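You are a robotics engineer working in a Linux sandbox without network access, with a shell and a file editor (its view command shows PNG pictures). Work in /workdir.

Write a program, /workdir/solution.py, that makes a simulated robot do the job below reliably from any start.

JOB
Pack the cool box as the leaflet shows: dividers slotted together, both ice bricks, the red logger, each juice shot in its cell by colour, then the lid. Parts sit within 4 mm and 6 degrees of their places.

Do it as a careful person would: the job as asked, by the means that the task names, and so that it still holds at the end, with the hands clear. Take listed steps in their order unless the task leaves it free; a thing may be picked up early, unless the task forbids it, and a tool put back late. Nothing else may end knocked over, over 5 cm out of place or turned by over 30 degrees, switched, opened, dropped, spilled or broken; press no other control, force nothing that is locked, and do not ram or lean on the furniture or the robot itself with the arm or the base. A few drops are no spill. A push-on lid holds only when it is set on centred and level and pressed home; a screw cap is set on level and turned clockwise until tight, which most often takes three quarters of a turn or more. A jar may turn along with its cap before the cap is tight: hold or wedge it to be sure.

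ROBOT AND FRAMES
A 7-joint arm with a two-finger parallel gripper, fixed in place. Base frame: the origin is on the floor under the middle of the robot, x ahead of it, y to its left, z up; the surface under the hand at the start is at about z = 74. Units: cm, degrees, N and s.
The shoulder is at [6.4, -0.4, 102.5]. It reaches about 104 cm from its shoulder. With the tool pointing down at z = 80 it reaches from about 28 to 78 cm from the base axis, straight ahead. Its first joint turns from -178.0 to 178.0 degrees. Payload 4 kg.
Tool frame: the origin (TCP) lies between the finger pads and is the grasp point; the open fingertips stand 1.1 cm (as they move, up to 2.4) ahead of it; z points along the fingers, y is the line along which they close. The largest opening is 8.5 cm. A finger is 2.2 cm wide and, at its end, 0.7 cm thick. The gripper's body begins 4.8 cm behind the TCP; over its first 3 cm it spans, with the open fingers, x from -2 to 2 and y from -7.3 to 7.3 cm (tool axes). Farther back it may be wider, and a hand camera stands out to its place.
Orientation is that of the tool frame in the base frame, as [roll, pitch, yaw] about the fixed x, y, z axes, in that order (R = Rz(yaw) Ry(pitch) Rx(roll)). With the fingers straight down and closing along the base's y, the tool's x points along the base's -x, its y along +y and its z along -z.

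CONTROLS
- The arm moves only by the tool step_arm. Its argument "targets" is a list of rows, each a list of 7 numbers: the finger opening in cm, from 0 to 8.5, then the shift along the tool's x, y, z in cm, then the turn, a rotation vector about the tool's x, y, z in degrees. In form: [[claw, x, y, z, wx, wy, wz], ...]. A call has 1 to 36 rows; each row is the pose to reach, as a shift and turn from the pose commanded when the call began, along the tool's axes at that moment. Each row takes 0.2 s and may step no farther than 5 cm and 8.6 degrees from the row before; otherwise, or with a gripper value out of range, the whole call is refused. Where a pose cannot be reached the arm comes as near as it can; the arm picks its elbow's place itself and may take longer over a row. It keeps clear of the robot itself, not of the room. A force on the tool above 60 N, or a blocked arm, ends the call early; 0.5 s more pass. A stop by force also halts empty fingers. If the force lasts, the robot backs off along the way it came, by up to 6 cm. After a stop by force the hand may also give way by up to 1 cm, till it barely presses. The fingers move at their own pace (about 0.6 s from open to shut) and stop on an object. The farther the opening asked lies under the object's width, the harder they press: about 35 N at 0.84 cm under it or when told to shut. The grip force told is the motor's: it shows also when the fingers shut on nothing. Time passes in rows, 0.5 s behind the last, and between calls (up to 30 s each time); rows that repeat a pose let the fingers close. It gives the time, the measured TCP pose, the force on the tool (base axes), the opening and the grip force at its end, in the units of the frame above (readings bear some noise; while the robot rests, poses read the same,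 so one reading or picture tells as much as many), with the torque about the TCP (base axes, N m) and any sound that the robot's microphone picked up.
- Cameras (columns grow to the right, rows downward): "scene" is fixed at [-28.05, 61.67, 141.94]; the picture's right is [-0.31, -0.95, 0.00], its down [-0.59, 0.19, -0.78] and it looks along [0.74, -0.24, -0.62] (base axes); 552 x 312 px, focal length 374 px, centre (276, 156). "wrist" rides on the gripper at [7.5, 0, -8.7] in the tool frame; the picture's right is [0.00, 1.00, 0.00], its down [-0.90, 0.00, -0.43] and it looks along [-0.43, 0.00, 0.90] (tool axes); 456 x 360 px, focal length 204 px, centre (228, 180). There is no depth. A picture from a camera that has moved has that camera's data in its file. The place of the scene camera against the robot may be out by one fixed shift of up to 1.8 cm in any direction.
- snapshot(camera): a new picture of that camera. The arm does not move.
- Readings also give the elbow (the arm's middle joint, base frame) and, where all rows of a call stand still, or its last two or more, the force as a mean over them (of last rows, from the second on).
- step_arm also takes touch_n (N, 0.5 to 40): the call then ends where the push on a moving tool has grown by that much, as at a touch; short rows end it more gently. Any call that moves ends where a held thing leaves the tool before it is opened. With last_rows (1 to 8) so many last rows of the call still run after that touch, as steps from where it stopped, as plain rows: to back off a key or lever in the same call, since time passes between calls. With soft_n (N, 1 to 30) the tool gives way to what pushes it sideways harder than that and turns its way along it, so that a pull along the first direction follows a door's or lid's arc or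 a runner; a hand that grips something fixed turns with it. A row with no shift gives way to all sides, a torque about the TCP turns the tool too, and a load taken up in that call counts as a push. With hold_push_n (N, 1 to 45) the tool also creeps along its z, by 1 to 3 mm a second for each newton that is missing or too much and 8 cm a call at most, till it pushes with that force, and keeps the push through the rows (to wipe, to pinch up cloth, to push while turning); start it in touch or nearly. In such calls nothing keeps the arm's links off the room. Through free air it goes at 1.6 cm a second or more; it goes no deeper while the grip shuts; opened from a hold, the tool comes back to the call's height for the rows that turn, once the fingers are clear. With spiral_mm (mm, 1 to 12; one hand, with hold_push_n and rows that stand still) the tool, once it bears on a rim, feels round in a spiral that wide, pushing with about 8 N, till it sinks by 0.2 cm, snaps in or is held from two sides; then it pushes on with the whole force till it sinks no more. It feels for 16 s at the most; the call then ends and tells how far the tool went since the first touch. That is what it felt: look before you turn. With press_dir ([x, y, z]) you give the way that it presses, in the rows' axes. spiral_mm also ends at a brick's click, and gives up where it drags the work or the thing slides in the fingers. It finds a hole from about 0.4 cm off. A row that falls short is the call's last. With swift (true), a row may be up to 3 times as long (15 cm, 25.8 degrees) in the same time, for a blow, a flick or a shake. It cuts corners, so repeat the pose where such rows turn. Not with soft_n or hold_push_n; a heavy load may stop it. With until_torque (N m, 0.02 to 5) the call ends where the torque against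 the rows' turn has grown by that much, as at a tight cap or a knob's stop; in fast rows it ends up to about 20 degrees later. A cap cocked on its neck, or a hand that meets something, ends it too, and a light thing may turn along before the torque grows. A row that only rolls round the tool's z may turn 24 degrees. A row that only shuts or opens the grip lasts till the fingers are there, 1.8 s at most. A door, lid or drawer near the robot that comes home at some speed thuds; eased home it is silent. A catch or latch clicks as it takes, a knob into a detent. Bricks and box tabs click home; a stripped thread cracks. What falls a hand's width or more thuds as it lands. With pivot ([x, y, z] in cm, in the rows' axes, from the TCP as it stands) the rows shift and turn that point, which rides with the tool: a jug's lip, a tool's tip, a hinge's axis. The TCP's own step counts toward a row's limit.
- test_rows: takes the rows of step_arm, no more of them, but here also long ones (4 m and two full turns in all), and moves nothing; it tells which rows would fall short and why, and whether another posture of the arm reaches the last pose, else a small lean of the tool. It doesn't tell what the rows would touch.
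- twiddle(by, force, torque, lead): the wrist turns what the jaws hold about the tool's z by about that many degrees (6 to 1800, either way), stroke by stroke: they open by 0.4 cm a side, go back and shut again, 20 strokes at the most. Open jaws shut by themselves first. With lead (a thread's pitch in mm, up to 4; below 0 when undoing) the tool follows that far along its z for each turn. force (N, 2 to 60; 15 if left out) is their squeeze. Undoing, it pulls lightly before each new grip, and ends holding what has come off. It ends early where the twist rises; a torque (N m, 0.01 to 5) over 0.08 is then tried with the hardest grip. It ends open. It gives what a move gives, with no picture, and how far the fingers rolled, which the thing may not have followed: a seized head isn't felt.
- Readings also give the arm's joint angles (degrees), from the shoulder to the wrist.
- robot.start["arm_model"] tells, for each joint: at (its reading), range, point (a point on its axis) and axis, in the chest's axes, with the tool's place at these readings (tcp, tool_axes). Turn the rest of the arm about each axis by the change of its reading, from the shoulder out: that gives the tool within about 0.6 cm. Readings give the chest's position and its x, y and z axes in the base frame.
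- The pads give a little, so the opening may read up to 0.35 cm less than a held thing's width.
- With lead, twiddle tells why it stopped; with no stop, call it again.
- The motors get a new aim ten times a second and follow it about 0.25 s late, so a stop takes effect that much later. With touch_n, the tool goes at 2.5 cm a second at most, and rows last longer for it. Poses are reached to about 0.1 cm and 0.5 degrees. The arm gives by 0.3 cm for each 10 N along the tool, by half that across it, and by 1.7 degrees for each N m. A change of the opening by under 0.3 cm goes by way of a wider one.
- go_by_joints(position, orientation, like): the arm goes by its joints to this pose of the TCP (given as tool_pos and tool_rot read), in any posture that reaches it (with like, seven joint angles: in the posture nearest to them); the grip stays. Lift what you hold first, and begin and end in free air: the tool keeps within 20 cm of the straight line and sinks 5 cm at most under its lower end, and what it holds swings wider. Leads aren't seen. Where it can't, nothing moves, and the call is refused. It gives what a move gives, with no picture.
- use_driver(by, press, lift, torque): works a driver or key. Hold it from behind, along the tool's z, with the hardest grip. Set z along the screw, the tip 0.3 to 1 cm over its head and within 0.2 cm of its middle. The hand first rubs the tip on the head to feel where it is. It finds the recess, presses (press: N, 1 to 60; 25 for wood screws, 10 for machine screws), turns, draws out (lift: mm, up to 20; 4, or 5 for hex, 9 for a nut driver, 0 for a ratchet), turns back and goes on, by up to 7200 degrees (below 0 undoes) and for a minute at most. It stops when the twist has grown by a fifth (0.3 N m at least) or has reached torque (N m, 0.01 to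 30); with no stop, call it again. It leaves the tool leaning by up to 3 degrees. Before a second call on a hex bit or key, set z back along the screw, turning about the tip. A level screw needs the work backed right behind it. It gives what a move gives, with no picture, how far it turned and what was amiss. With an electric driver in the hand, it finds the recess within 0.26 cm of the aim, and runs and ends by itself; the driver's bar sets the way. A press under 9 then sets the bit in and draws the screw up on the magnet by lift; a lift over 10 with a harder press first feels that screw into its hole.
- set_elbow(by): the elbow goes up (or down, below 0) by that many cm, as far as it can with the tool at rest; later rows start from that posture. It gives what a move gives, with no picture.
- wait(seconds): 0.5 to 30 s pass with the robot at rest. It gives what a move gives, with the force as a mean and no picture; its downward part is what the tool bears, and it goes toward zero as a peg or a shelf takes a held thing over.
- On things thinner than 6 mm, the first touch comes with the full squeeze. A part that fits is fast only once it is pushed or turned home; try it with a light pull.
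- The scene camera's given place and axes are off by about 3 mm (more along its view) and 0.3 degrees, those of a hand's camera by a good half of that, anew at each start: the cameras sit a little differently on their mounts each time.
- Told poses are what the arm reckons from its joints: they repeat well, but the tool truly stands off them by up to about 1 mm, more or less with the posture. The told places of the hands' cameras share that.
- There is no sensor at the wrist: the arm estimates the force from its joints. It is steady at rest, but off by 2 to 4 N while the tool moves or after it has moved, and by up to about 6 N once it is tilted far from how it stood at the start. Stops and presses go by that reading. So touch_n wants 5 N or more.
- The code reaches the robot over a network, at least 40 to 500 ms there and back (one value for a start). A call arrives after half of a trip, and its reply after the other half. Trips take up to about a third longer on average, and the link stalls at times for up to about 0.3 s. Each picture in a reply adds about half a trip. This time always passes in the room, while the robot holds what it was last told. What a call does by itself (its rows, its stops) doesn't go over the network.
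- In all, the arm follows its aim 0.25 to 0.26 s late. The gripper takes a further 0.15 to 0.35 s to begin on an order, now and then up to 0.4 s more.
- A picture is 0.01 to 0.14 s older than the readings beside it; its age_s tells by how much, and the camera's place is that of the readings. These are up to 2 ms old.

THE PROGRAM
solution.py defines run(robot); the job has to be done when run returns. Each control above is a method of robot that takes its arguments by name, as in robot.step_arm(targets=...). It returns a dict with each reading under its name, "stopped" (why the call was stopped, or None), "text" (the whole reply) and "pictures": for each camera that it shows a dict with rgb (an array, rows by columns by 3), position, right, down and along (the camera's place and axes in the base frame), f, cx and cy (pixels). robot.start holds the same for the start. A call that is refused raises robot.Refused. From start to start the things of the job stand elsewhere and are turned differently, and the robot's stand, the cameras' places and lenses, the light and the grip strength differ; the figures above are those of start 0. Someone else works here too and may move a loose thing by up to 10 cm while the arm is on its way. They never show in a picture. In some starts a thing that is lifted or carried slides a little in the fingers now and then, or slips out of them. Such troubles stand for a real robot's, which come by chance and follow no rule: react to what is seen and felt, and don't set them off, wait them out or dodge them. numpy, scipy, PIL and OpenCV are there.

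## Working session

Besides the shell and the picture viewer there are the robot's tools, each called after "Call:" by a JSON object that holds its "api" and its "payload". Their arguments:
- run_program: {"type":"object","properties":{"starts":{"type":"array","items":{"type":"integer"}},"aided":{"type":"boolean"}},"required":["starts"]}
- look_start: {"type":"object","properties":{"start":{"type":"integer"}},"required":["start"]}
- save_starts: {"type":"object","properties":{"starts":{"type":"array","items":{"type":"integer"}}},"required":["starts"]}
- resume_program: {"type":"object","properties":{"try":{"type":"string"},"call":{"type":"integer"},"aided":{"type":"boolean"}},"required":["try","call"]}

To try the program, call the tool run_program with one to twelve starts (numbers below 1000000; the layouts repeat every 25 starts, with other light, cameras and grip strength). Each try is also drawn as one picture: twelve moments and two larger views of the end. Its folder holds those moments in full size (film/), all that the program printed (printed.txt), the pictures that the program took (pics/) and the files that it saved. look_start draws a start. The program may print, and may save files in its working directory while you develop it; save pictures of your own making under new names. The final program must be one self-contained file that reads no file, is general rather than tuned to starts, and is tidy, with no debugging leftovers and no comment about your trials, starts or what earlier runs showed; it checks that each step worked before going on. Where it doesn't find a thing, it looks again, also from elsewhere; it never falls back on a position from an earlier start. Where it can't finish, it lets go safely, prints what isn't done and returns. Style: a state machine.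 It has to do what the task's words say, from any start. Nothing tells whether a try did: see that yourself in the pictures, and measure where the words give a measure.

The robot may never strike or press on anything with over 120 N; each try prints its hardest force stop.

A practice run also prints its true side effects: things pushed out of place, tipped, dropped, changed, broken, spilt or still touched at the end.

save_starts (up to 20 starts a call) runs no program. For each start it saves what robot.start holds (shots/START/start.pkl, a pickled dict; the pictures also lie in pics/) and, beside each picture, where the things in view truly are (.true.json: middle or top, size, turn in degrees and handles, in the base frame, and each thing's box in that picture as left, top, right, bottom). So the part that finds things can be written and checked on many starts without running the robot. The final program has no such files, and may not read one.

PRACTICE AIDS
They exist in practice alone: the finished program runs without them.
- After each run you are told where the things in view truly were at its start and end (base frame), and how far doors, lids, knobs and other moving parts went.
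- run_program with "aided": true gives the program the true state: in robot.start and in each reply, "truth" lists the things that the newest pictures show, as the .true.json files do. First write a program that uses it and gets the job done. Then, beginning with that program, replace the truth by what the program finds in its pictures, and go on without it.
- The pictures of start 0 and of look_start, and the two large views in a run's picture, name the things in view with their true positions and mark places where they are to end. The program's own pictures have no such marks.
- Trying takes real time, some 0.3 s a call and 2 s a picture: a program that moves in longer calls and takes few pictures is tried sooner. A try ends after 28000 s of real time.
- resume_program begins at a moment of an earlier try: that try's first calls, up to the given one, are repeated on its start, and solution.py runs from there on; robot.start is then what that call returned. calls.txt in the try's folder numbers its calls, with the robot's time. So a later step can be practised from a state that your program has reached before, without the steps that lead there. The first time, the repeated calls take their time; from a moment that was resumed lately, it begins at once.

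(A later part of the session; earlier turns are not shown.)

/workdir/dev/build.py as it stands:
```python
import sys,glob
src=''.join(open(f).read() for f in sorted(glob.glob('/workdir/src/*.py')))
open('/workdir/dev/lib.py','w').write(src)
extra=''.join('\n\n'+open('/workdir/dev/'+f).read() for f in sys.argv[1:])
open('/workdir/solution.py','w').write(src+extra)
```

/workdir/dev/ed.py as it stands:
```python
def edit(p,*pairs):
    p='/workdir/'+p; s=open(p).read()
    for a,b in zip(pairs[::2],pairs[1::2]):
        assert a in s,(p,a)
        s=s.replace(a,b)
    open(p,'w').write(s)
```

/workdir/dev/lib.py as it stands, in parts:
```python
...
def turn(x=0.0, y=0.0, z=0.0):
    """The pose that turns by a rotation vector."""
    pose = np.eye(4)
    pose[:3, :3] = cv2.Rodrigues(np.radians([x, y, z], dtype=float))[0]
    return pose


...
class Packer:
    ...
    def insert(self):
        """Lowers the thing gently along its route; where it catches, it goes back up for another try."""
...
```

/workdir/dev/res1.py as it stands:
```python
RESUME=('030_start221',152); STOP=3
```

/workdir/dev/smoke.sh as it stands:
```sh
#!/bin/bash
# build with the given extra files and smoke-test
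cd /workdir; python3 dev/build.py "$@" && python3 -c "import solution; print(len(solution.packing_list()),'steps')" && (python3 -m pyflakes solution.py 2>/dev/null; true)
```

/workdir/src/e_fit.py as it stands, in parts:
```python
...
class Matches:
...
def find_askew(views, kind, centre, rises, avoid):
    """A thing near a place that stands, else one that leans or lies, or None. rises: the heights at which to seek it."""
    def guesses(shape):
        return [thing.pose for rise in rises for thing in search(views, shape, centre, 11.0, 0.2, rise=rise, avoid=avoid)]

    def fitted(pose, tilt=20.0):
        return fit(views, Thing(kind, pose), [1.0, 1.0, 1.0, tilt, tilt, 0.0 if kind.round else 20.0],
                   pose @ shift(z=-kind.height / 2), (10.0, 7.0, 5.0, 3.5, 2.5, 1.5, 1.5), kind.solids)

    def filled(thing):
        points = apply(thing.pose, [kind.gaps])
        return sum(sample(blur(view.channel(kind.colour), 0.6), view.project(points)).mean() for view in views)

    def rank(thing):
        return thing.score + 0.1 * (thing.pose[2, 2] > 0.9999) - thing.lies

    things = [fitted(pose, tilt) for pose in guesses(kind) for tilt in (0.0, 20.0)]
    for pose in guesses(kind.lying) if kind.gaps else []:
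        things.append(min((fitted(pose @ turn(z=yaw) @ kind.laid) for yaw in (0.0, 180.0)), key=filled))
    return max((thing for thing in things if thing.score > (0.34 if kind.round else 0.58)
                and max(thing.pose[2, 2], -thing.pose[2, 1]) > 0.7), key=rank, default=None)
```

```bash
cd /workdir && cat dev/sh.py | head -40; python3 dev/sh.py 042_start221 inspect 4 0.8 12
```

```text
import sys,pickle,cv2,numpy as np,re,glob
# sh.py run regex cols scale [max] [skip]   (matches "call:step:state")
R=glob.glob(f'/workdir/runs/{sys.argv[1]}*')[0]; d=pickle.load(open(R+'/data.pkl','rb')); cols=int(sys.argv[3]); sc=float(sys.argv[4]); ims=[]
for i,r in enumerate(d['recs']):
    n=f"{r.get('call',i)}:{r.get('step','')}:{r['name']}"
    if re.search(sys.argv[2],n):
        im=r['pic']['rgb'][:,:,::-1] if 'rgb' in r['pic'] else cv2.imread(sorted(glob.glob(R+'/pics/*_wrist.png'),key=lambda f:int(f.split('/')[-1].split('_')[0]))[i+1])
        im=cv2.resize(im,None,fx=sc,fy=sc,interpolation=cv2.INTER_CUBIC if sc>1 else cv2.INTER_AREA).copy(); cv2.putText(im,n,(5,15),0,.5,(0,255,255),1); ims.append(im)
k=int(sys.argv[6]) if len(sys.argv)>6 else 0
ims=ims[k:k+(int(sys.argv[5]) if len(sys.argv)>5 else 16)]
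while len(ims)%cols: ims.append(ims[0]*0)
cv2.imwrite('/workdir/view/a.png',np.vstack([np.hstack(ims[i:i+cols]) for i in range(0,len(ims),cols)]))
```

View /workdir/view/a.png

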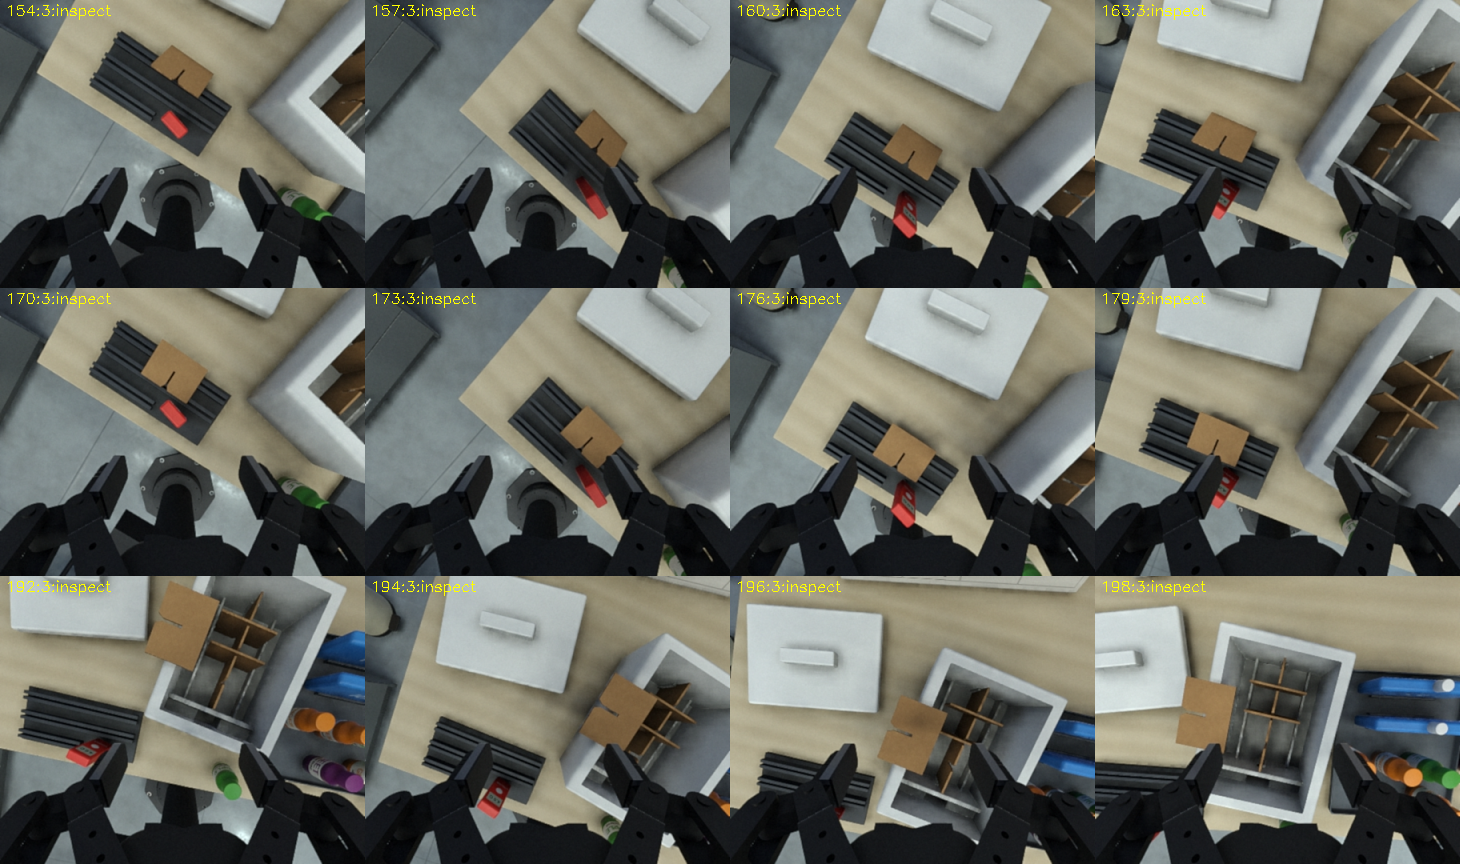

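```bash
cd /workdir && python3 - <<'E'
import sys; sys.path.insert(0,'dev')
from ed import edit
edit('src/e_fit.py',
'''    things = [fitted(pose, tilt) for pose in guesses(kind) for tilt in (0.0, 20.0)]
    for pose in guesses(kind.lying) if kind.gaps else []:
        things.append(min((fitted(pose @ turn(z=yaw) @ kind.laid) for yaw in (0.0, 180.0)), key=filled))
    return max((thing for thing in things if thing.score > (0.34 if kind.round else 0.58)
                and max(thing.pose[2, 2], -thing.pose[2, 1]) > 0.7), key=rank, default=None)
''',
'''    standing = [fitted(pose, tilt) for pose in guesses(kind) for tilt in (0.0, 20.0)]
    lying = [min((fitted(pose @ turn(z=yaw) @ kind.laid) for yaw in (0.0, 180.0)), key=filled)
             for pose in (guesses(kind.lying) if kind.gaps else [])]
    things = [thing for thing in standing if not thing.lies] + [thing for thing in lying if thing.pose[2, 1] < -0.7]
    return max((thing for thing in things if thing.score > (0.34 if kind.round else 0.58)), key=rank, default=None)
''')
E
dev/smoke.sh log.py res1.py
```

```text
16 steps
```

Call:
{"api": "resume_program", "payload": {"try": "030_start221", "call": 152, "aided": true}}

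```text
start 221: the program ran to its end; ended at 451 s after 80 calls; force stops 0; side effects: none; picture: runs/043_start221/film.png
truly, at the start (base frame, cm): white cool box middle [58.4, 4.2, 79.7], turned -10.0 degrees; white foam lid middle [67.8, 31.3, 76.1], turned -82.0 degrees; long card divider middle [46.6, 27.8, 77.9], turned -91.0 degrees; short card divider middle [43.1, 33.6, 77.9], turned -91.0 degrees; short card divider middle [42.9, 22.2, 77.9], turned -91.0 degrees; short card divider middle [39.5, 33.7, 77.9], turned -91.0 degrees; red temperature logger middle [40.2, 23.0, 78.9], turned 75.0 degrees; blue ice brick middle [59.8, -20.2, 78.8], turned -90.0 degrees; blue ice brick middle [65.8, -20.2, 78.8], turned -90.0 degrees; orange juice shot middle [52.4, -17.4, 78.6], turned -90.0 degrees; green juice shot middle [40.0, -0.3, 78.2], turned -160.0 degrees; green juice shot middle [52.4, -23.0, 78.6], turned -16.0 degrees; orange juice shot middle [40.3, -33.7, 78.2], turned -17.0 degrees; purple juice shot middle [45.2, -17.4, 78.6], turned 58.0 degrees; orange juice shot middle [46.1, -25.1, 78.6], turned -40.0 degrees; orange juice shot middle [53.0, -10.5, 78.6], turned -102.0 degrees
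truly, at the end (base frame, cm): white cool box middle [58.7, 4.0, 79.7], turned -10.0 degrees; white foam lid middle [67.8, 31.3, 76.1], turned -82.0 degrees; long card divider middle [60.0, 3.7, 78.7], turned 170.0 degrees; short card divider middle [60.0, 3.7, 78.7], turned -100.0 degrees; short card divider middle [64.3, 3.0, 78.7], turned -100.0 degrees; short card divider middle [55.6, 4.4, 78.7], turned -102.0 degrees; red temperature logger middle [40.4, 23.0, 78.9], turned 74.0 degrees; blue ice brick middle [59.8, -20.2, 78.8], turned -90.0 degrees; blue ice brick middle [65.8, -20.2, 78.8], turned -90.0 degrees; orange juice shot middle [52.4, -17.4, 78.6], turned -90.0 degrees; green juice shot middle [40.0, -0.3, 78.2], turned -160.0 degrees; green juice shot middle [52.4, -23.0, 78.6], turned -16.0 degrees; orange juice shot middle [40.3, -33.7, 78.2], turned -17.0 degrees; purple juice shot middle [45.2, -17.4, 78.6], turned 58.0 degrees; orange juice shot middle [46.1, -25.1, 78.6], turned -40.0 degrees; orange juice shot middle [53.0, -10.5, 78.6], turned -102.0 degrees
notes 3:INSPECT>FLATTEN@163 3:FLATTEN>INSPECT@167 3:INSPECT>TAKE_UP@179 3:TAKE_UP>INSPECT@185 3:INSPECT>TAKE_UP@197 3:SET_UP>INSPECT@208 3:INSPECT>SIDLE@216 | t 450.6 calls 232 fmax 9
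```

```bash
cd /workdir && dev/smoke.sh log.py
```

```text
16 steps
```

Call:
{"api": "run_program", "payload": {"starts": [412,413,414,415,416,417,418,419,420,421,422,423], "aided": true}}

```text
start 412: the program ran to its end; ended at 837 s after 389 calls; force stops 0; side effects: none; picture: runs/044_start412/film.png
truly, at the start (base frame, cm): white cool box middle [48.4, 37.5, 79.7], turned 45.0 degrees; white foam lid middle [36.6, 59.5, 76.1], turned 149.0 degrees; long card divider middle [17.5, 50.7, 77.9], turned -34.0 degrees; short card divider middle [10.8, 50.9, 77.9], turned -34.0 degrees; short card divider middle [20.3, 44.6, 77.9], turned -34.0 degrees; short card divider middle [8.8, 47.9, 77.9], turned -34.0 degrees; red temperature logger middle [30.3, 33.5, 78.1], turned -14.0 degrees; blue ice brick middle [63.6, 20.9, 78.8], turned -45.0 degrees; blue ice brick middle [67.9, 25.2, 78.8], turned -45.0 degrees; orange juice shot middle [56.4, 17.7, 78.6], turned -45.0 degrees; green juice shot middle [48.6, 19.1, 78.6], turned -115.0 degrees; green juice shot middle [60.4, 13.7, 78.6], turned 29.0 degrees; orange juice shot middle [61.5, -4.6, 78.2], turned -120.0 degrees; purple juice shot middle [45.3, 7.4, 78.2], turned -154.0 degrees; orange juice shot middle [52.1, 1.5, 78.2], turned 29.0 degrees; orange juice shot middle [53.5, 24.4, 78.6], turned 131.0 degrees
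truly, at the end (base frame, cm): white cool box middle [48.4, 37.8, 79.7], turned 45.0 degrees; white foam lid middle [48.3, 37.8, 86.8], turned 45.0 degrees; grey cold tray middle [60.2, 17.5, 74.8], turned -45.0 degrees
The cool box is packed and shut.
notes 7:CARRY>LOCATE@185 (now 28.3 off, tilt 0) 13:moved2 final n14 pos(0.23, 0, 12) ang(0.06, 1, 3) | t 836.5 calls 389 fmax 25

start 413: the program ran to its end; ended at 761 s after 379 calls; force stops 0; side effects: none; picture: runs/044_start413/film.png
truly, at the start (base frame, cm): white cool box middle [53.4, 51.4, 79.7], turned 54.0 degrees; white foam lid middle [37.3, 72.9, 76.1], turned -3.0 degrees; long card divider middle [20.1, 62.1, 77.9], turned -42.0 degrees; short card divider middle [13.4, 63.3, 77.9], turned -42.0 degrees; short card divider middle [21.9, 55.6, 77.9], turned -42.0 degrees; short card divider middle [11.0, 60.6, 77.9], turned -42.0 degrees; red temperature logger middle [35.6, 42.5, 78.1], turned 39.0 degrees; blue ice brick middle [66.8, 30.5, 78.8], turned -45.0 degrees; blue ice brick middle [71.0, 34.8, 78.8], turned -45.0 degrees; orange juice shot middle [59.6, 27.2, 78.6], turned -45.0 degrees; green juice shot middle [50.6, 26.0, 78.6], turned -8.0 degrees; green juice shot middle [63.6, 23.3, 78.6], turned 29.0 degrees; orange juice shot middle [77.3, 8.0, 78.2], turned 135.0 degrees; purple juice shot middle [54.6, 22.1, 78.6], turned 103.0 degrees; orange juice shot middle [61.7, 16.0, 78.6], turned -59.0 degrees; orange juice shot middle [55.6, 31.1, 78.6], turned 177.0 degrees
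truly, at the end (base frame, cm): white cool box middle [53.6, 51.7, 79.7], turned 54.0 degrees; white foam lid middle [53.5, 51.6, 86.8], turned 54.0 degrees; grey cold tray middle [63.4, 27.1, 74.8], turned -45.0 degrees
The cool box is packed and shut.
notes final n14 pos(0.21, 0, 12) ang(0.04, 1, 2) | t 761.2 calls 379 fmax 24

start 414: the program ran to its end; ended at 1305 s after 655 calls; force stops 0; side effects: none; picture: runs/044_start414/film.png
truly, at the start (base frame, cm): white cool box middle [58.4, 50.4, 79.7], turned 46.0 degrees; white foam lid middle [38.0, 67.6, 76.1], turned 152.0 degrees; long card divider middle [22.7, 57.7, 77.9], turned -41.0 degrees; short card divider middle [16.0, 58.7, 77.9], turned -41.0 degrees; short card divider middle [24.7, 51.3, 77.9], turned -41.0 degrees; short card divider middle [13.7, 56.0, 77.9], turned -41.0 degrees; red temperature logger middle [41.8, 40.9, 78.1], turned 82.0 degrees; blue ice brick middle [71.2, 27.8, 78.8], turned -44.0 degrees; blue ice brick middle [75.4, 32.1, 78.8], turned -44.0 degrees; orange juice shot middle [64.1, 24.4, 78.6], turned -44.0 degrees; green juice shot middle [45.7, 27.5, 78.2], turned 90.0 degrees; green juice shot middle [68.1, 20.5, 78.6], turned 30.0 degrees; orange juice shot middle [76.9, 9.9, 78.2], turned -134.0 degrees; purple juice shot middle [59.1, 19.2, 78.6], turned 104.0 degrees; orange juice shot middle [55.5, 13.6, 78.2], turned -130.0 degrees; orange juice shot middle [60.0, 28.3, 78.6], turned 178.0 degrees
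truly, at the end (base frame, cm): white cool box middle [58.7, 51.2, 79.7], turned 55.0 degrees; white foam lid middle [38.0, 67.6, 76.1], turned 152.0 degrees; long card divider middle [59.5, 52.0, 81.9], turned -127.0 degrees; short card divider middle [59.5, 52.0, 81.8], turned -37.0 degrees; short card divider middle [25.0, 51.0, 77.9], turned -40.0 degrees; short card divider middle [13.8, 55.3, 77.9], turned -41.0 degrees; red temperature logger middle [41.8, 40.9, 78.1], turned 82.0 degrees; blue ice brick middle [71.2, 27.8, 78.8], turned -44.0 degrees; blue ice brick middle [75.4, 32.1, 78.8], turned -44.0 degrees; orange juice shot middle [64.1, 24.4, 78.6], turned -44.0 degrees; green juice shot middle [45.7, 27.5, 78.2], turned 90.0 degrees; green juice shot middle [68.1, 20.5, 78.6], turned 30.0 degrees; orange juice shot middle [76.9, 9.9, 78.2], turned -134.0 degrees; purple juice shot middle [59.1, 19.2, 78.6], turned 104.0 degrees; orange juice shot middle [55.5, 13.6, 78.2], turned -130.0 degrees; orange juice shot middle [60.0, 28.3, 78.6], turned 178.0 degrees
Not done: short divider, short divider, ice brick, ice brick, logger, purple juice shot, orange juice shot, orange juice shot, purple juice shot, orange juice shot, green juice shot, green juice shot, orange juice shot, lid
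notes 1:catch3.5 1:catch3.6 1:catch3.6 2:catch4.3 2:catch4.2 2:catch4.8 2:catch6.5 2:catch6.5 2:catch7.9 2:catch6.4 2:catch6.5 2:catch6.5 2:catch8.3 2:INSERT>PUT_BACK@219 2:PUT_BACK>SURVEY@224 2:catch7.8 2:catch6.5 2:catch6.4 2:catch6.5 2:catch6.5 2:catch6.2 2:catch5.0 2:catch6.4 2:catch5.0 2:catch8.0 2:INSERT>PUT_BACK@360 2:PUT_BACK>SURVEY@365 2:catch4.9 2:catch4.7 2:catch4.7 2:catch4.8 2:catch4.7 2:catch4.6 2:catch4.6 2:catch7.5 2:catch6.5 2:catch7.9 2:INSERT>PUT_BACK@501 2:PUT_BACK>SURVEY@506 2:catch4.5 2:catch4.6 2:catch4.5 2:catch4.5 2:catch6.0 2:catch4.4 | t 1304.8 calls 655 fmax 16

start 415: the program ran to its end; ended at 916 s after 380 calls; force stops 0; side effects: none; picture: runs/044_start415/film.png
truly, at the start (base frame, cm): white cool box middle [50.0, 35.3, 79.7], turned 44.0 degrees; white foam lid middle [40.6, 59.6, 76.1], turned -143.0 degrees; long card divider middle [21.9, 48.2, 77.9], turned -45.0 degrees; short card divider middle [15.3, 49.6, 77.9], turned -45.0 degrees; short card divider middle [23.4, 41.6, 77.9], turned -45.0 degrees; short card divider middle [12.8, 47.1, 77.9], turned -45.0 degrees; red temperature logger middle [17.1, 36.0, 78.1], turned -115.0 degrees; blue ice brick middle [67.2, 17.4, 78.8], turned -45.0 degrees; blue ice brick middle [71.4, 21.6, 78.8], turned -45.0 degrees; orange juice shot middle [60.0, 14.1, 78.6], turned -45.0 degrees; green juice shot middle [46.7, 6.4, 78.2], turned 106.0 degrees; green juice shot middle [63.9, 10.2, 78.6], turned 29.0 degrees; orange juice shot middle [65.1, -4.3, 78.2], turned 35.0 degrees; purple juice shot middle [54.9, 9.1, 78.6], turned 103.0 degrees; orange juice shot middle [58.8, 5.1, 78.6], turned 140.0 degrees; orange juice shot middle [56.0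, 18.1, 78.6], turned 177.0 degrees
truly, at the end (base frame, cm): white cool box middle [49.8, 35.9, 79.7], turned 44.0 degrees; white foam lid middle [49.8, 35.9, 86.8], turned -136.0 degrees; grey cold tray middle [63.8, 14.0, 74.8], turned -45.0 degrees
The cool box is packed and shut.
notes final n14 pos(0.31, 0, 14) ang(0.08, 1, 3) | t 915.6 calls 380 fmax 22

start 416: the program ran to its end; ended at 799 s after 398 calls; force stops 0; side effects: none; picture: runs/044_start416/film.png
truly, at the start (base frame, cm): white cool box middle [44.4, 55.3, 79.7], turned 48.0 degrees; white foam lid middle [27.6, 83.0, 76.1], turned 30.0 degrees; long card divider middle [13.9, 68.2, 77.9], turned -42.0 degrees; short card divider middle [7.3, 69.3, 77.9], turned -42.0 degrees; short card divider middle [15.8, 61.7, 77.9], turned -42.0 degrees; short card divider middle [4.9, 66.7, 77.9], turned -42.0 degrees; red temperature logger middle [28.1, 46.9, 78.1], turned -167.0 degrees; blue ice brick middle [60.1, 38.6, 78.8], turned -45.0 degrees; blue ice brick middle [64.3, 42.9, 78.8], turned -45.0 degrees; orange juice shot middle [52.9, 35.4, 78.6], turned -45.0 degrees; green juice shot middle [43.8, 34.2, 78.6], turned -8.0 degrees; green juice shot middle [60.5, 31.5, 78.6], turned -105.0 degrees; orange juice shot middle [63.6, 15.7, 78.2], turned 74.0 degrees; purple juice shot middle [47.8, 30.3, 78.6], turned 103.0 degrees; orange juice shot middle [51.8, 26.3, 78.6], turned 140.0 degrees; orange juice shot middle [49.7, 41.6, 78.6], turned -141.0 degrees
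truly, at the end (base frame, cm): white cool box middle [44.6, 55.4, 79.7], turned 48.0 degrees; white foam lid middle [44.5, 55.4, 86.8], turned 48.0 degrees; grey cold tray middle [56.7, 35.2, 74.8], turned -45.0 degrees
The cool box is packed and shut.
notes final n14 pos(0.2, 0, 9) ang(0.16, 1, 2) 15:PICK>LOCATE@359 15:moved7 15:catch0.3 | t 799.4 calls 398 fmax 21

start 417: the program ran to its end; ended at 724 s after 381 calls; force stops 0; side effects: none; picture: runs/044_start417/film.png
truly, at the start (base frame, cm): white cool box middle [58.9, 46.8, 79.7], turned 60.0 degrees; white foam lid middle [40.5, 68.1, 76.1], turned -122.0 degrees; long card divider middle [28.8, 52.4, 77.9], turned -41.0 degrees; short card divider middle [22.1, 53.5, 77.9], turned -41.0 degrees; short card divider middle [30.7, 46.0, 77.9], turned -41.0 degrees; short card divider middle [19.8, 50.7, 77.9], turned -41.0 degrees; red temperature logger middle [44.4, 36.7, 78.1], turned 95.0 degrees; blue ice brick middle [74.2, 24.5, 78.8], turned -45.0 degrees; blue ice brick middle [78.5, 28.7, 78.8], turned -45.0 degrees; orange juice shot middle [67.0, 21.2, 78.6], turned -45.0 degrees; green juice shot middle [42.3, 30.3, 78.2], turned -27.0 degrees; green juice shot middle [71.0, 17.3, 78.6], turned 29.0 degrees; orange juice shot middle [62.9, 3.8, 78.2], turned 33.0 degrees; purple juice shot middle [59.7, 17.3, 78.6], turned -120.0 degrees; orange juice shot middle [58.6, 9.7, 78.2], turned 87.0 degrees; orange juice shot middle [63.1, 25.2, 78.6], turned 177.0 degrees
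truly, at the end (base frame, cm): white cool box middle [59.0, 47.1, 79.7], turned 61.0 degrees; white foam lid middle [59.0, 47.0, 86.8], turned -119.0 degrees; grey cold tray middle [70.9, 21.1, 74.8], turned -45.0 degrees
The cool box is packed and shut.
notes 0:slid1.6/1 final n14 pos(0.23, 0, 8) ang(0.07, 0, 0) | t 724.0 calls 381 fmax 23

start 418: the program ran to its end; ended at 767 s after 375 calls; force stops 0; side effects: none; picture: runs/044_start418/film.png
truly, at the start (base frame, cm): white cool box middle [39.4, 40.8, 79.7], turned 133.0 degrees; white foam lid middle [30.3, 69.7, 76.1], turned -43.0 degrees; long card divider middle [17.8, 60.0, 77.9], turned -46.0 degrees; short card divider middle [11.2, 61.6, 77.9], turned -46.0 degrees; short card divider middle [19.2, 53.5, 77.9], turned -46.0 degrees; short card divider middle [8.7, 59.1, 77.9], turned -46.0 degrees; red temperature logger middle [13.5, 46.8, 78.1], turned 150.0 degrees; blue ice brick middle [63.6, 28.0, 78.8], turned -45.0 degrees; blue ice brick middle [67.9, 32.2, 78.8], turned -45.0 degrees; orange juice shot middle [56.4, 24.7, 78.6], turned -45.0 degrees; green juice shot middle [47.4, 23.6, 78.6], turned -8.0 degrees; green juice shot middle [60.4, 20.8, 78.6], turned 29.0 degrees; orange juice shot middle [55.3, 5.2, 78.2], turned 99.0 degrees; purple juice shot middle [51.3, 19.7, 78.6], turned 103.0 degrees; orange juice shot middle [47.7, 12.6, 78.2], turned -63.0 degrees; orange juice shot middle [52.5, 28.7, 78.6], turned 177.0 degrees
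truly, at the end (base frame, cm): white cool box middle [39.4, 40.8, 79.7], turned 133.0 degrees; white foam lid middle [39.4, 40.8, 86.8], turned -47.0 degrees; grey cold tray middle [60.2, 24.6, 74.8], turned -45.0 degrees
The cool box is packed and shut.
notes final n14 pos(0.23, 0, 9) ang(0.06, 1, 2) | t 766.9 calls 375 fmax 26

start 419: the program ran to its end; ended at 780 s after 378 calls; force stops 0; side effects: none; picture: runs/044_start419/film.png
truly, at the start (base frame, cm): white cool box middle [54.7, 37.7, 79.7], turned 47.0 degrees; white foam lid middle [38.2, 61.4, 76.1], turned 40.0 degrees; long card divider middle [23.7, 51.7, 77.9], turned -43.0 degrees; short card divider middle [17.1, 53.0, 77.9], turned -43.0 degrees; short card divider middle [25.4, 45.2, 77.9], turned -43.0 degrees; short card divider middle [14.6, 50.4, 77.9], turned -43.0 degrees; red temperature logger middle [33.8, 37.2, 78.1], turned -38.0 degrees; blue ice brick middle [70.7, 20.9, 78.8], turned -45.0 degrees; blue ice brick middle [75.0, 25.2, 78.8], turned -45.0 degrees; orange juice shot middle [63.5, 17.7, 78.6], turned -45.0 degrees; green juice shot middle [54.4, 16.5, 78.6], turned -8.0 degrees; green juice shot middle [69.4, 11.7, 78.6], turned -135.0 degrees; orange juice shot middle [69.5, -3.8, 78.2], turned -133.0 degrees; purple juice shot middle [59.8, 11.2, 78.6], turned -94.0 degrees; orange juice shot middle [60.5, 0.0, 78.2], turned -14.0 degrees; orange juice shot middle [59.5, 21.6, 78.6], turned 177.0 degrees
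truly, at the end (base frame, cm): white cool box middle [54.3, 38.4, 79.7], turned 47.0 degrees; white foam lid middle [54.3, 38.3, 86.8], turned 47.0 degrees; grey cold tray middle [67.3, 17.5, 74.8], turned -45.0 degrees
The cool box is packed and shut.
notes final n14 pos(0.36, 0, 12) ang(0.05, 0, 0) | t 780.0 calls 378 fmax 23

start 420: the program ran to its end; ended at 772 s after 411 calls; force stops 0; side effects: none; picture: runs/044_start420/film.png
truly, at the start (base frame, cm): white cool box middle [60.2, 45.6, 79.7], turned 38.0 degrees; white foam lid middle [42.7, 63.7, 76.1], turned -37.0 degrees; long card divider middle [28.1, 54.0, 77.9], turned -57.0 degrees; short card divider middle [22.0, 56.8, 77.9], turned -57.0 degrees; short card divider middle [28.2, 47.2, 77.9], turned -57.0 degrees; short card divider middle [19.0, 54.9, 77.9], turned -57.0 degrees; red temperature logger middle [41.9, 37.9, 78.1], turned -163.0 degrees; blue ice brick middle [74.5, 24.4, 78.8], turned -44.0 degrees; blue ice brick middle [78.6, 28.7, 78.8], turned -44.0 degrees; orange juice shot middle [67.3, 21.1, 78.6], turned -44.0 degrees; green juice shot middle [58.2, 19.8, 78.6], turned -7.0 degrees; green juice shot middle [71.3, 17.2, 78.6], turned 30.0 degrees; orange juice shot middle [75.1, 0.3, 78.2], turned 140.0 degrees; purple juice shot middle [62.3, 15.9, 78.6], turned 104.0 degrees; orange juice shot middle [66.3, 12.0, 78.6], turned 141.0 degrees; orange juice shot middle [64.3, 27.8, 78.6], turned -129.0 degrees
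truly, at the end (base frame, cm): white cool box middle [60.6, 46.2, 79.7], turned 39.0 degrees; white foam lid middle [60.6, 46.1, 86.8], turned -141.0 degrees; grey cold tray middle [71.1, 21.0, 74.8], turned -44.0 degrees
The cool box is packed and shut.
notes 2:catch4.1 2:catch4.0 4:CARRY>LOCATE@138 (now 0.1 off, tilt 0) 14:moved2 final n14 pos(0.25, 0, 13) ang(0.12, 1, 1) | t 772.0 calls 411 fmax 23

start 421: the program ran to its end; ended at 848 s after 402 calls; force stops 0; side effects: none; picture: runs/044_start421/film.png
truly, at the start (base frame, cm): white cool box middle [58.4, 4.2, 79.7], turned -10.0 degrees; white foam lid middle [67.8, 31.3, 76.1], turned -82.0 degrees; long card divider middle [46.6, 27.8, 77.9], turned -91.0 degrees; short card divider middle [43.1, 33.6, 77.9], turned -91.0 degrees; short card divider middle [42.9, 22.2, 77.9], turned -91.0 degrees; short card divider middle [39.5, 33.7, 77.9], turned -91.0 degrees; red temperature logger middle [40.2, 23.0, 78.9], turned 75.0 degrees; blue ice brick middle [59.8, -20.2, 78.8], turned -90.0 degrees; blue ice brick middle [65.8, -20.2, 78.8], turned -90.0 degrees; orange juice shot middle [52.4, -17.4, 78.6], turned -90.0 degrees; green juice shot middle [40.0, -0.3, 78.2], turned -160.0 degrees; green juice shot middle [52.4, -23.0, 78.6], turned -16.0 degrees; orange juice shot middle [40.3, -33.7, 78.2], turned -17.0 degrees; purple juice shot middle [45.2, -17.4, 78.6], turned 58.0 degrees; orange juice shot middle [46.1, -25.1, 78.6], turned -40.0 degrees; orange juice shot middle [53.0, -10.5, 78.6], turned -102.0 degrees
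truly, at the end (base frame, cm): white cool box middle [58.7, 4.2, 79.7], turned -10.0 degrees; white foam lid middle [58.7, 4.2, 86.8], turned 171.0 degrees; grey cold tray middle [55.0, -20.2, 74.8], turned -90.0 degrees; black divider rack middle [43.0, 27.9, 75.1], turned -91.0 degrees
The cool box is packed and shut.
notes final n14 pos(0.37, 0, 12) ang(0.09, 1, 2) 15:catch0.4 15:catch0.3 15:catch0.5 15:catch0.6 | t 848.2 calls 402 fmax 21

start 422: the program ran to its end; ended at 767 s after 398 calls; force stops 0; side effects: none; picture: runs/044_start422/film.png
truly, at the start (base frame, cm): white cool box middle [40.8, 48.5, 79.7], turned -131.0 degrees; white foam lid middle [30.8, 74.6, 76.1], turned -148.0 degrees; long card divider middle [12.9, 62.4, 77.9], turned -44.0 degrees; short card divider middle [6.3, 63.8, 77.9], turned -44.0 degrees; short card divider middle [14.5, 55.9, 77.9], turned -44.0 degrees; short card divider middle [3.8, 61.2, 77.9], turned -44.0 degrees; red temperature logger middle [21.8, 49.7, 78.1], turned -50.0 degrees; blue ice brick middle [60.1, 31.5, 78.8], turned -45.0 degrees; blue ice brick middle [64.3, 35.8, 78.8], turned -45.0 degrees; orange juice shot middle [52.9, 28.3, 78.6], turned -45.0 degrees; green juice shot middle [42.3, 26.6, 78.6], turned 71.0 degrees; green juice shot middle [56.9, 24.3, 78.6], turned 29.0 degrees; orange juice shot middle [63.8, 11.6, 78.2], turned -114.0 degrees; purple juice shot middle [46.5, 13.9, 78.2], turned 145.0 degrees; orange juice shot middle [51.8, 19.2, 78.6], turned 140.0 degrees; orange juice shot middle [48.2, 32.5, 78.6], turned 46.0 degrees
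truly, at the end (base frame, cm): white cool box middle [40.7, 48.2, 79.7], turned -131.0 degrees; white foam lid middle [40.7, 48.2, 86.8], turned -131.0 degrees; black divider rack middle [10.5, 59.9, 75.1], turned -45.0 degrees; grey cold tray middle [56.7, 28.1, 74.8], turned -45.0 degrees; cool box leaflet middle [66.4, 77.7, 87.3], turned -49.0 degrees
The cool box is packed and shut.
notes 2:CARRY>LOCATE@70 (now 0.5 off, tilt 3) 13:moved2 final n14 pos(0.27, 0, 12) ang(0.06, 1, 1) 15:catch0.3 15:catch0.3 | t 767.2 calls 398 fmax 25

start 423: the program ran to its end; ended at 902 s after 390 calls; force stops 0; side effects: none; picture: runs/044_start423/film.png
truly, at the start (base frame, cm): white cool box middle [46.2, 44.1, 79.7], turned 51.0 degrees; white foam lid middle [31.0, 67.3, 76.1], turned 88.0 degrees; long card divider middle [13.8, 55.8, 77.9], turned -49.0 degrees; short card divider middle [7.4, 57.8, 77.9], turned -49.0 degrees; short card divider middle [14.8, 49.2, 77.9], turned -49.0 degrees; short card divider middle [4.7, 55.5, 77.9], turned -49.0 degrees; red temperature logger middle [23.8, 42.5, 78.1], turned -50.0 degrees; blue ice brick middle [60.1, 24.5, 78.8], turned -45.0 degrees; blue ice brick middle [64.3, 28.7, 78.8], turned -45.0 degrees; orange juice shot middle [52.9, 21.2, 78.6], turned -45.0 degrees; green juice shot middle [40.9, 12.1, 78.2], turned 44.0 degrees; green juice shot middle [56.9, 17.3, 78.6], turned 29.0 degrees; orange juice shot middle [60.3, 5.0, 78.2], turned -127.0 degrees; purple juice shot middle [47.8, 16.1, 78.6], turned 103.0 degrees; orange juice shot middle [45.4, 7.4, 78.2], turned 129.0 degrees; orange juice shot middle [48.9, 25.2, 78.6], turned 177.0 degrees
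truly, at the end (base frame, cm): white cool box middle [46.3, 44.4, 79.7], turned 52.0 degrees; white foam lid middle [46.4, 44.4, 86.8], turned 51.0 degrees; grey cold tray middle [56.7, 21.1, 74.8], turned -45.0 degrees
The cool box is packed and shut.
notes 3:CHOOSE>SURVEY@87 14:moved2 final n14 pos(0.18, 0, 11) ang(0.08, 1, 0) | t 902.3 calls 390 fmax 21
```

```bash
cd /workdir && grep -v "search" runs/044_start414/log.txt | sed -n 1,135p | cut -c1-150 | sed 's/stopped in row \([0-9]*\): the force on the tool changed by as much a\?/row\1 touch/'
```

```text
SURVEY 0 long divider call 0 t None
      fit cool box 0.64 d[ 0.26 -0.21 -0.  ][-0.    0.   -1.13] err[-0.03  0.05 -0.  ] yaw0.2 tilt0.0/0
      fit cool box 1.00 d[ 0.05 -0.02  0.  ][0.   0.   0.11] err[ 0.01  0.03 -0.  ] yaw0.3 tilt0.0/0
CHOOSE 0 long divider call 16 t 30.6
LOCATE 0 long divider call 16 t 30.6
AIM 0 long divider call 18 t 44.4
      fit long divi 0.57 d[-0.07 -0.    0.  ][-0.   -0.    0.29] err[0.01 0.   0.  ] yaw0.4 tilt0.0/0
      fit long divi 0.66 d[-0. -0.  0.][-0.   -0.    0.04] err[ 0.01 -0.    0.  ] yaw0.4 tilt0.0/0
PICK 0 long divider call 22 t 53.5
    width 0.29 tilt 10 roll 71 lean 0.2
CARRY 0 long divider call 25 t 59.6
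ALIGN 0 long divider call 26 t 65.0
      fit long divi 0.93 d[ 0.04  0.02 -0.13][-0.6   0.   -0.15] err[ 0.06 -0.08 -0.18] yaw-0.6 tilt0.5/0
      fit long divi 0.93 d[ 0.16  0.   -0.55][-0.6  -0.   -0.13] err[ 0.18 -0.09 -0.6 ] yaw-0.6 tilt0.5/0
      fit cool box 0.99 d[ 0.   -0.01  0.  ][ 0.  0. -0.] err[ 0.02  0.03 -0.  ] yaw0.3 tilt0.0/0
    slide [-0.01  0.1   0.05] -0.3
    held err[ 0.06 -0.08 -0.18] yaw-0.6 tilt0.5/0 w 0.29
INSERT 0 long divider call 27 t 65.0
    left -0.02 [ 1.6  0.3 -0.8] lean 0.1
RELEASE 0 long divider call 32 t 76.5
CHECK 0 long divider call 34 t 79.3
      fit cool box 1.00 d[0.13 0.02 0.  ][0.   0.   0.09] err[ 0.08 -0.02 -0.  ] yaw-0.6 tilt0.0/0
      fit long divi 0.52 d[ 0.1  -0.03 -0.26][-0.    0.   -0.35] err[ 0.05  0.   -0.26] yaw-0.5 tilt0.0/0
    seen 0 [ 0.02  0.06 -0.26] 0.1
    placed err[-0.05 -0.02  0.  ] yaw0.0 tilt0.0/0
CHOOSE 1 short divider call 39 t 84.4
LOCATE 1 short divider call 39 t 84.4
AIM 1 short divider call 41 t 89.9
      fit short div 0.58 d[-0.05  0.04 -0.  ][-0.   0.   0.1] err[ 0.    0.02 -0.  ] yaw0.1 tilt0.0/0
      fit short div 0.70 d[ 0.04 -0.   -0.  ][-0.   -0.    0.03] err[ 0.04  0.02 -0.  ] yaw0.2 tilt0.0/0
PICK 1 short divider call 45 t 96.3
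    width 0.29 tilt 0 roll 57 lean 0.2
CARRY 1 short divider call 48 t 102.6
ALIGN 1 short divider call 49 t 108.5
      fit short div 0.75 d[ 0.22  0.03 -0.  ][ 0.03 -0.    0.06] err[ 0.18 -0.02  0.02] yaw0.5 tilt7.6/8
      fit short div 0.75 d[ 0.23  0.03 -0.  ][0.02 0.   0.09] err[ 0.18 -0.02  0.02] yaw0.6 tilt7.6/8
      fit cool box 1.00 d[-0.04 -0.04  0.  ][ 0.   -0.   -0.01] err[ 0.04 -0.06 -0.  ] yaw-0.6 tilt0.0/0
    slide [ 0.05  0.04 -0.02] 0.6
    held err[0.02 0.18 0.02] yaw0.5 tilt7.6/8 w 0.29
INSERT 1 short divider call 50 t 108.5
    call 53 row14 touch [ 1.2 -1.4 -0.5] 0.29 
    left 3.51 [ 1.7  1.2 -0.5] lean 7.4
LEVEL 1 short divider call 54 t 118.0
    call 57 row17 touch [ 0.7 -1.2  1.2] 0.29 
CARRY 1 short divider call 60 t 128.0
ALIGN 1 short divider call 61 t 130.8
      fit short div 0.71 d[ 0.02 -0.02 -0.  ][-0.03  0.    0.09] err[0.25 0.04 0.01] yaw0.5 tilt7.8/8
      fit short div 0.70 d[ 0.02 -0.02 -0.  ][-0.06  0.    0.06] err[0.26 0.04 0.01] yaw0.5 tilt7.8/8
      fit cool box 1.00 d[ 0.06 -0.03  0.  ][-0.   -0.    0.03] err[-0.05 -0.08  0.  ] yaw-0.6 tilt0.0/0
    slide [-0.06 -0.08  0.03] 0.4
    held err[-0.04  0.25 -0.  ] yaw0.5 tilt7.8/8 w 0.29
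INSERT 1 short divider call 62 t 130.8
    call 65 row14 touch [ 0.6 -0.7  0. ] 0.29 
    left 3.61 [ 1.1  0.2 -0.7] lean 7.5
LEVEL 1 short divider call 66 t 141.2
    call 69 row17 touch [ 1.2 -1.9  1.5] 0.29 
CARRY 1 short divider call 72 t 151.1
ALIGN 1 short divider call 73 t 154.0
      fit short div 0.76 d[-0.02  0.01 -0.  ][-0.02  0.   -0.01] err[ 0.24 -0.05  0.04] yaw0.4 tilt8.3/8
      fit short div 0.76 d[-0.02  0.01 -0.  ][-0.06  0.   -0.04] err[ 0.24 -0.05  0.04] yaw0.4 tilt8.4/8
      fit cool box 1.00 d[0.08 0.02 0.  ][-0.   -0.   -0.04] err[ 0.03 -0.06  0.  ] yaw-0.6 tilt0.0/0
    slide [-0.01  0.1  -0.03] -0.1
    held err[0.04 0.24 0.05] yaw0.4 tilt8.3/8 w 0.29
INSERT 1 short divider call 74 t 154.0
    call 77 row14 touch [2.1 0.1 1.2] 0.29 
    left 3.58 [ 0.3 -0.4 -0.7] lean 8.2
LEVEL 1 short divider call 78 t 164.2
    call 81 row18 touch [1.1 0.7 0.6] 0.29 
    call 84  [ 0.2 -1.9 15.6] 0.29 
CARRY 1 short divider call 85 t 175.4
ALIGN 1 short divider call 86 t 178.3
      fit short div 0.74 d[ 0.04 -0.02  0.  ][ 0.01 -0.   -0.04] err[ 0.25 -0.03 -0.02] yaw0.3 tilt7.6/8
      fit short div 0.74 d[ 0.03 -0.02  0.  ][ 0.04 -0.   -0.07] err[ 0.25 -0.03 -0.02] yaw0.3 tilt7.6/8
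      fit cool box 1.00 d[ 0.29 -0.13  0.  ][ 0.   -0.   -0.07] err[-0.03 -0.11  0.  ] yaw0.3 tilt0.0/0
    slide [ 0.02 -0.04  0.06] 0.6
    held err[ 0.03  0.25 -0.01] yaw0.3 tilt7.6/8 w 0.29
INSERT 1 short divider call 87 t 178.3
    call 90 row22 touch [ 0.6  0.6 -0.7] 0.29 
    left 0.80 [ 0.6  0.6 -0.7] lean 4.6
RELEASE 1 short divider call 90 t 188.4
CHECK 1 short divider call 92 t 191.1
      fit cool box 0.99 d[ 0.08 -0.06  0.  ][ 0.  -0.  -0.1] err[ 0.05 -0.03  0.  ] yaw0.2 tilt0.0/0
      fit short div 0.68 d[ 0.   -0.06 -0.15][-0.  -0.   0.2] err[-0.   -0.14 -0.15] yaw0.1 tilt0.0/1
    seen 1 [ 0.   -0.06 -0.15] 0.9
    placed err[0.03 0.02 0.  ] yaw-1.0 tilt0.0/1
CHOOSE 2 short divider call 97 t 198.2
LOCATE 2 short divider call 97 t 198.2
AIM 2 short divider call 99 t 202.6
      fit short div 0.60 d[-0.07  0.03 -0.  ][-0.    0.    0.09] err[ 0.04  0.09 -0.  ] yaw0.1 tilt0.0/0
      fit short div 0.57 d[ 0.03  0.01 -0.  ][-0.   -0.    0.03] err[ 0.07  0.1  -0.  ] yaw0.2 tilt0.0/0
PICK 2 short divider call 103 t 209.3
    width 0.29 tilt 0 roll 55 lean 0.0
CARRY 2 short divider call 106 t 215.2
ALIGN 2 short divider call 107 t 221.4
      fit short div 0.83 d[ 0.21 -0.01  0.  ][ 0.02 -0.   -0.06] err[0.18 0.01 0.  ] yaw0.0 tilt14.5/15
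      fit short div 0.83 d[ 0.2  -0.01  0.  ][ 0.06 -0.   -0.1 ] err[0.17 0.01 0.  ] yaw0.0 tilt14.5/15
      fit cool box 1.00 d[-0.05 -0.03  0.  ][-0.    0.   -0.08] err[ 0.01 -0.05  0.  ] yaw0.1 tilt0.0/0
    slide [ 0.07  0.04 -0.  ] 0.5
    held err[-0.01  0.18 -0.  ] yaw0.0 tilt14.5/15 w 0.29
INSERT 2 short divider call 108 t 221.4
    call 111 row12 touch [0.8 1.2 1. ] 0.29 
    left 4.29 [ 2.6  1.4 -0.7] lean 14.3
LEVEL 2 short divider call 112 t 230.6
    call 115 row17 touch [ 1.1 -0.4  2.6] 0.29 
CARRY 2 short divider call 118 t 240.8
ALIGN 2 short divider call 119 t 243.8
      fit short div 0.73 d[ 0.03  0.02 -0.  ][0.03 0.   0.02] err[ 0.25 -0.02  0.01] yaw-0.1 tilt14.8/15
      fit short div 0.71 d[ 0.04  0.02 -0.  ][0.02 0.   0.1 ] err[ 0.25 -0.02  0.01] yaw-0.0 tilt14.8/15
      fit cool box 0.98 d[-0.   -0.07  0.  ][-0.    0.   -0.11] err[-0.06 -0.05  0.  ] yaw0.0 tilt0.0/0
    slide [-0.03  0.05 -0.01] 0.2
    held err[0.02 0.25 0.02] yaw-0.1 tilt14.8/15 w 0.29
INSERT 2 short divider call 120 t 243.8
    call 123 row12 touch [-1.4  1.1 -0.8] 0.29 
    left 4.17 [2.1 2.6 0.3] lean 14.6
LEVEL 2 short divider call 124 t 252.9
    call 127 row17 touch [1.  1.4 0. ] 0.29 
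CARRY 2 short divider call 130 t 263.1
ALIGN 2 short divider call 131 t 266.3
      fit short div 0.73 d[ 0.19  0.01 -0.  ][-0.09 -0.   -0.01] err[0.41 0.01 0.06] yaw0.1 tilt15.2/15
      fit short div 0.73 d[ 0.19  0.02 -0.  ][-0.14 -0.    0.04] err[0.41 0.01 0.06] yaw0.1 tilt15.2/15
      fit cool box 1.00 d[ 0.1  -0.05  0.  ][-0.    0.   -0.24] err[-0.03 -0.02  0.  ] yaw-0.2 tilt0.0/0
    slide [ 0.02 -0.03 -0.04] -0.1
    held err[-0.03  0.41  0.05] yaw0.1 tilt15.2/15 w 0.29
INSERT 2 short divider call 132 t 266.3
    call 135 row10 touch [ 0.6 -0.3 -0.2] 0.29 
    left 4.76 [ 2.4  0.9 -0.8] lean 15.2
LEVEL 2 short divider call 136 t 274.9
    call 139 row17 touch [-0.1 -0.1  1.3] 0.29 
CARRY 2 short divider call 142 t 285.2
ALIGN 2 short divider call 143 t 289.0
      fit short div 0.70 d[-0.18  0.01  0.  ][0.03 0.   0.14] err[ 0.24 -0.03  0.03] yaw-0.2 tilt14.9/15
      fit short div 0.70 d[-0.18  0.01 -0.  ][-0.02 -0.    0.21] err[ 0.25 -0.03  0.03] yaw-0.1 tilt15.0/15
      fit cool box 1.00 d[0.58 0.06 0.  ][-0.   0.   0.1] err[-0.02 -0.1   0.  ] yaw-0.1 tilt0.0/0
    slide [-0.01  0.05  0.03] 0.1
    held err[0.02 0.25 0.04] yaw-0.2 tilt14.9/15 w 0.29
```

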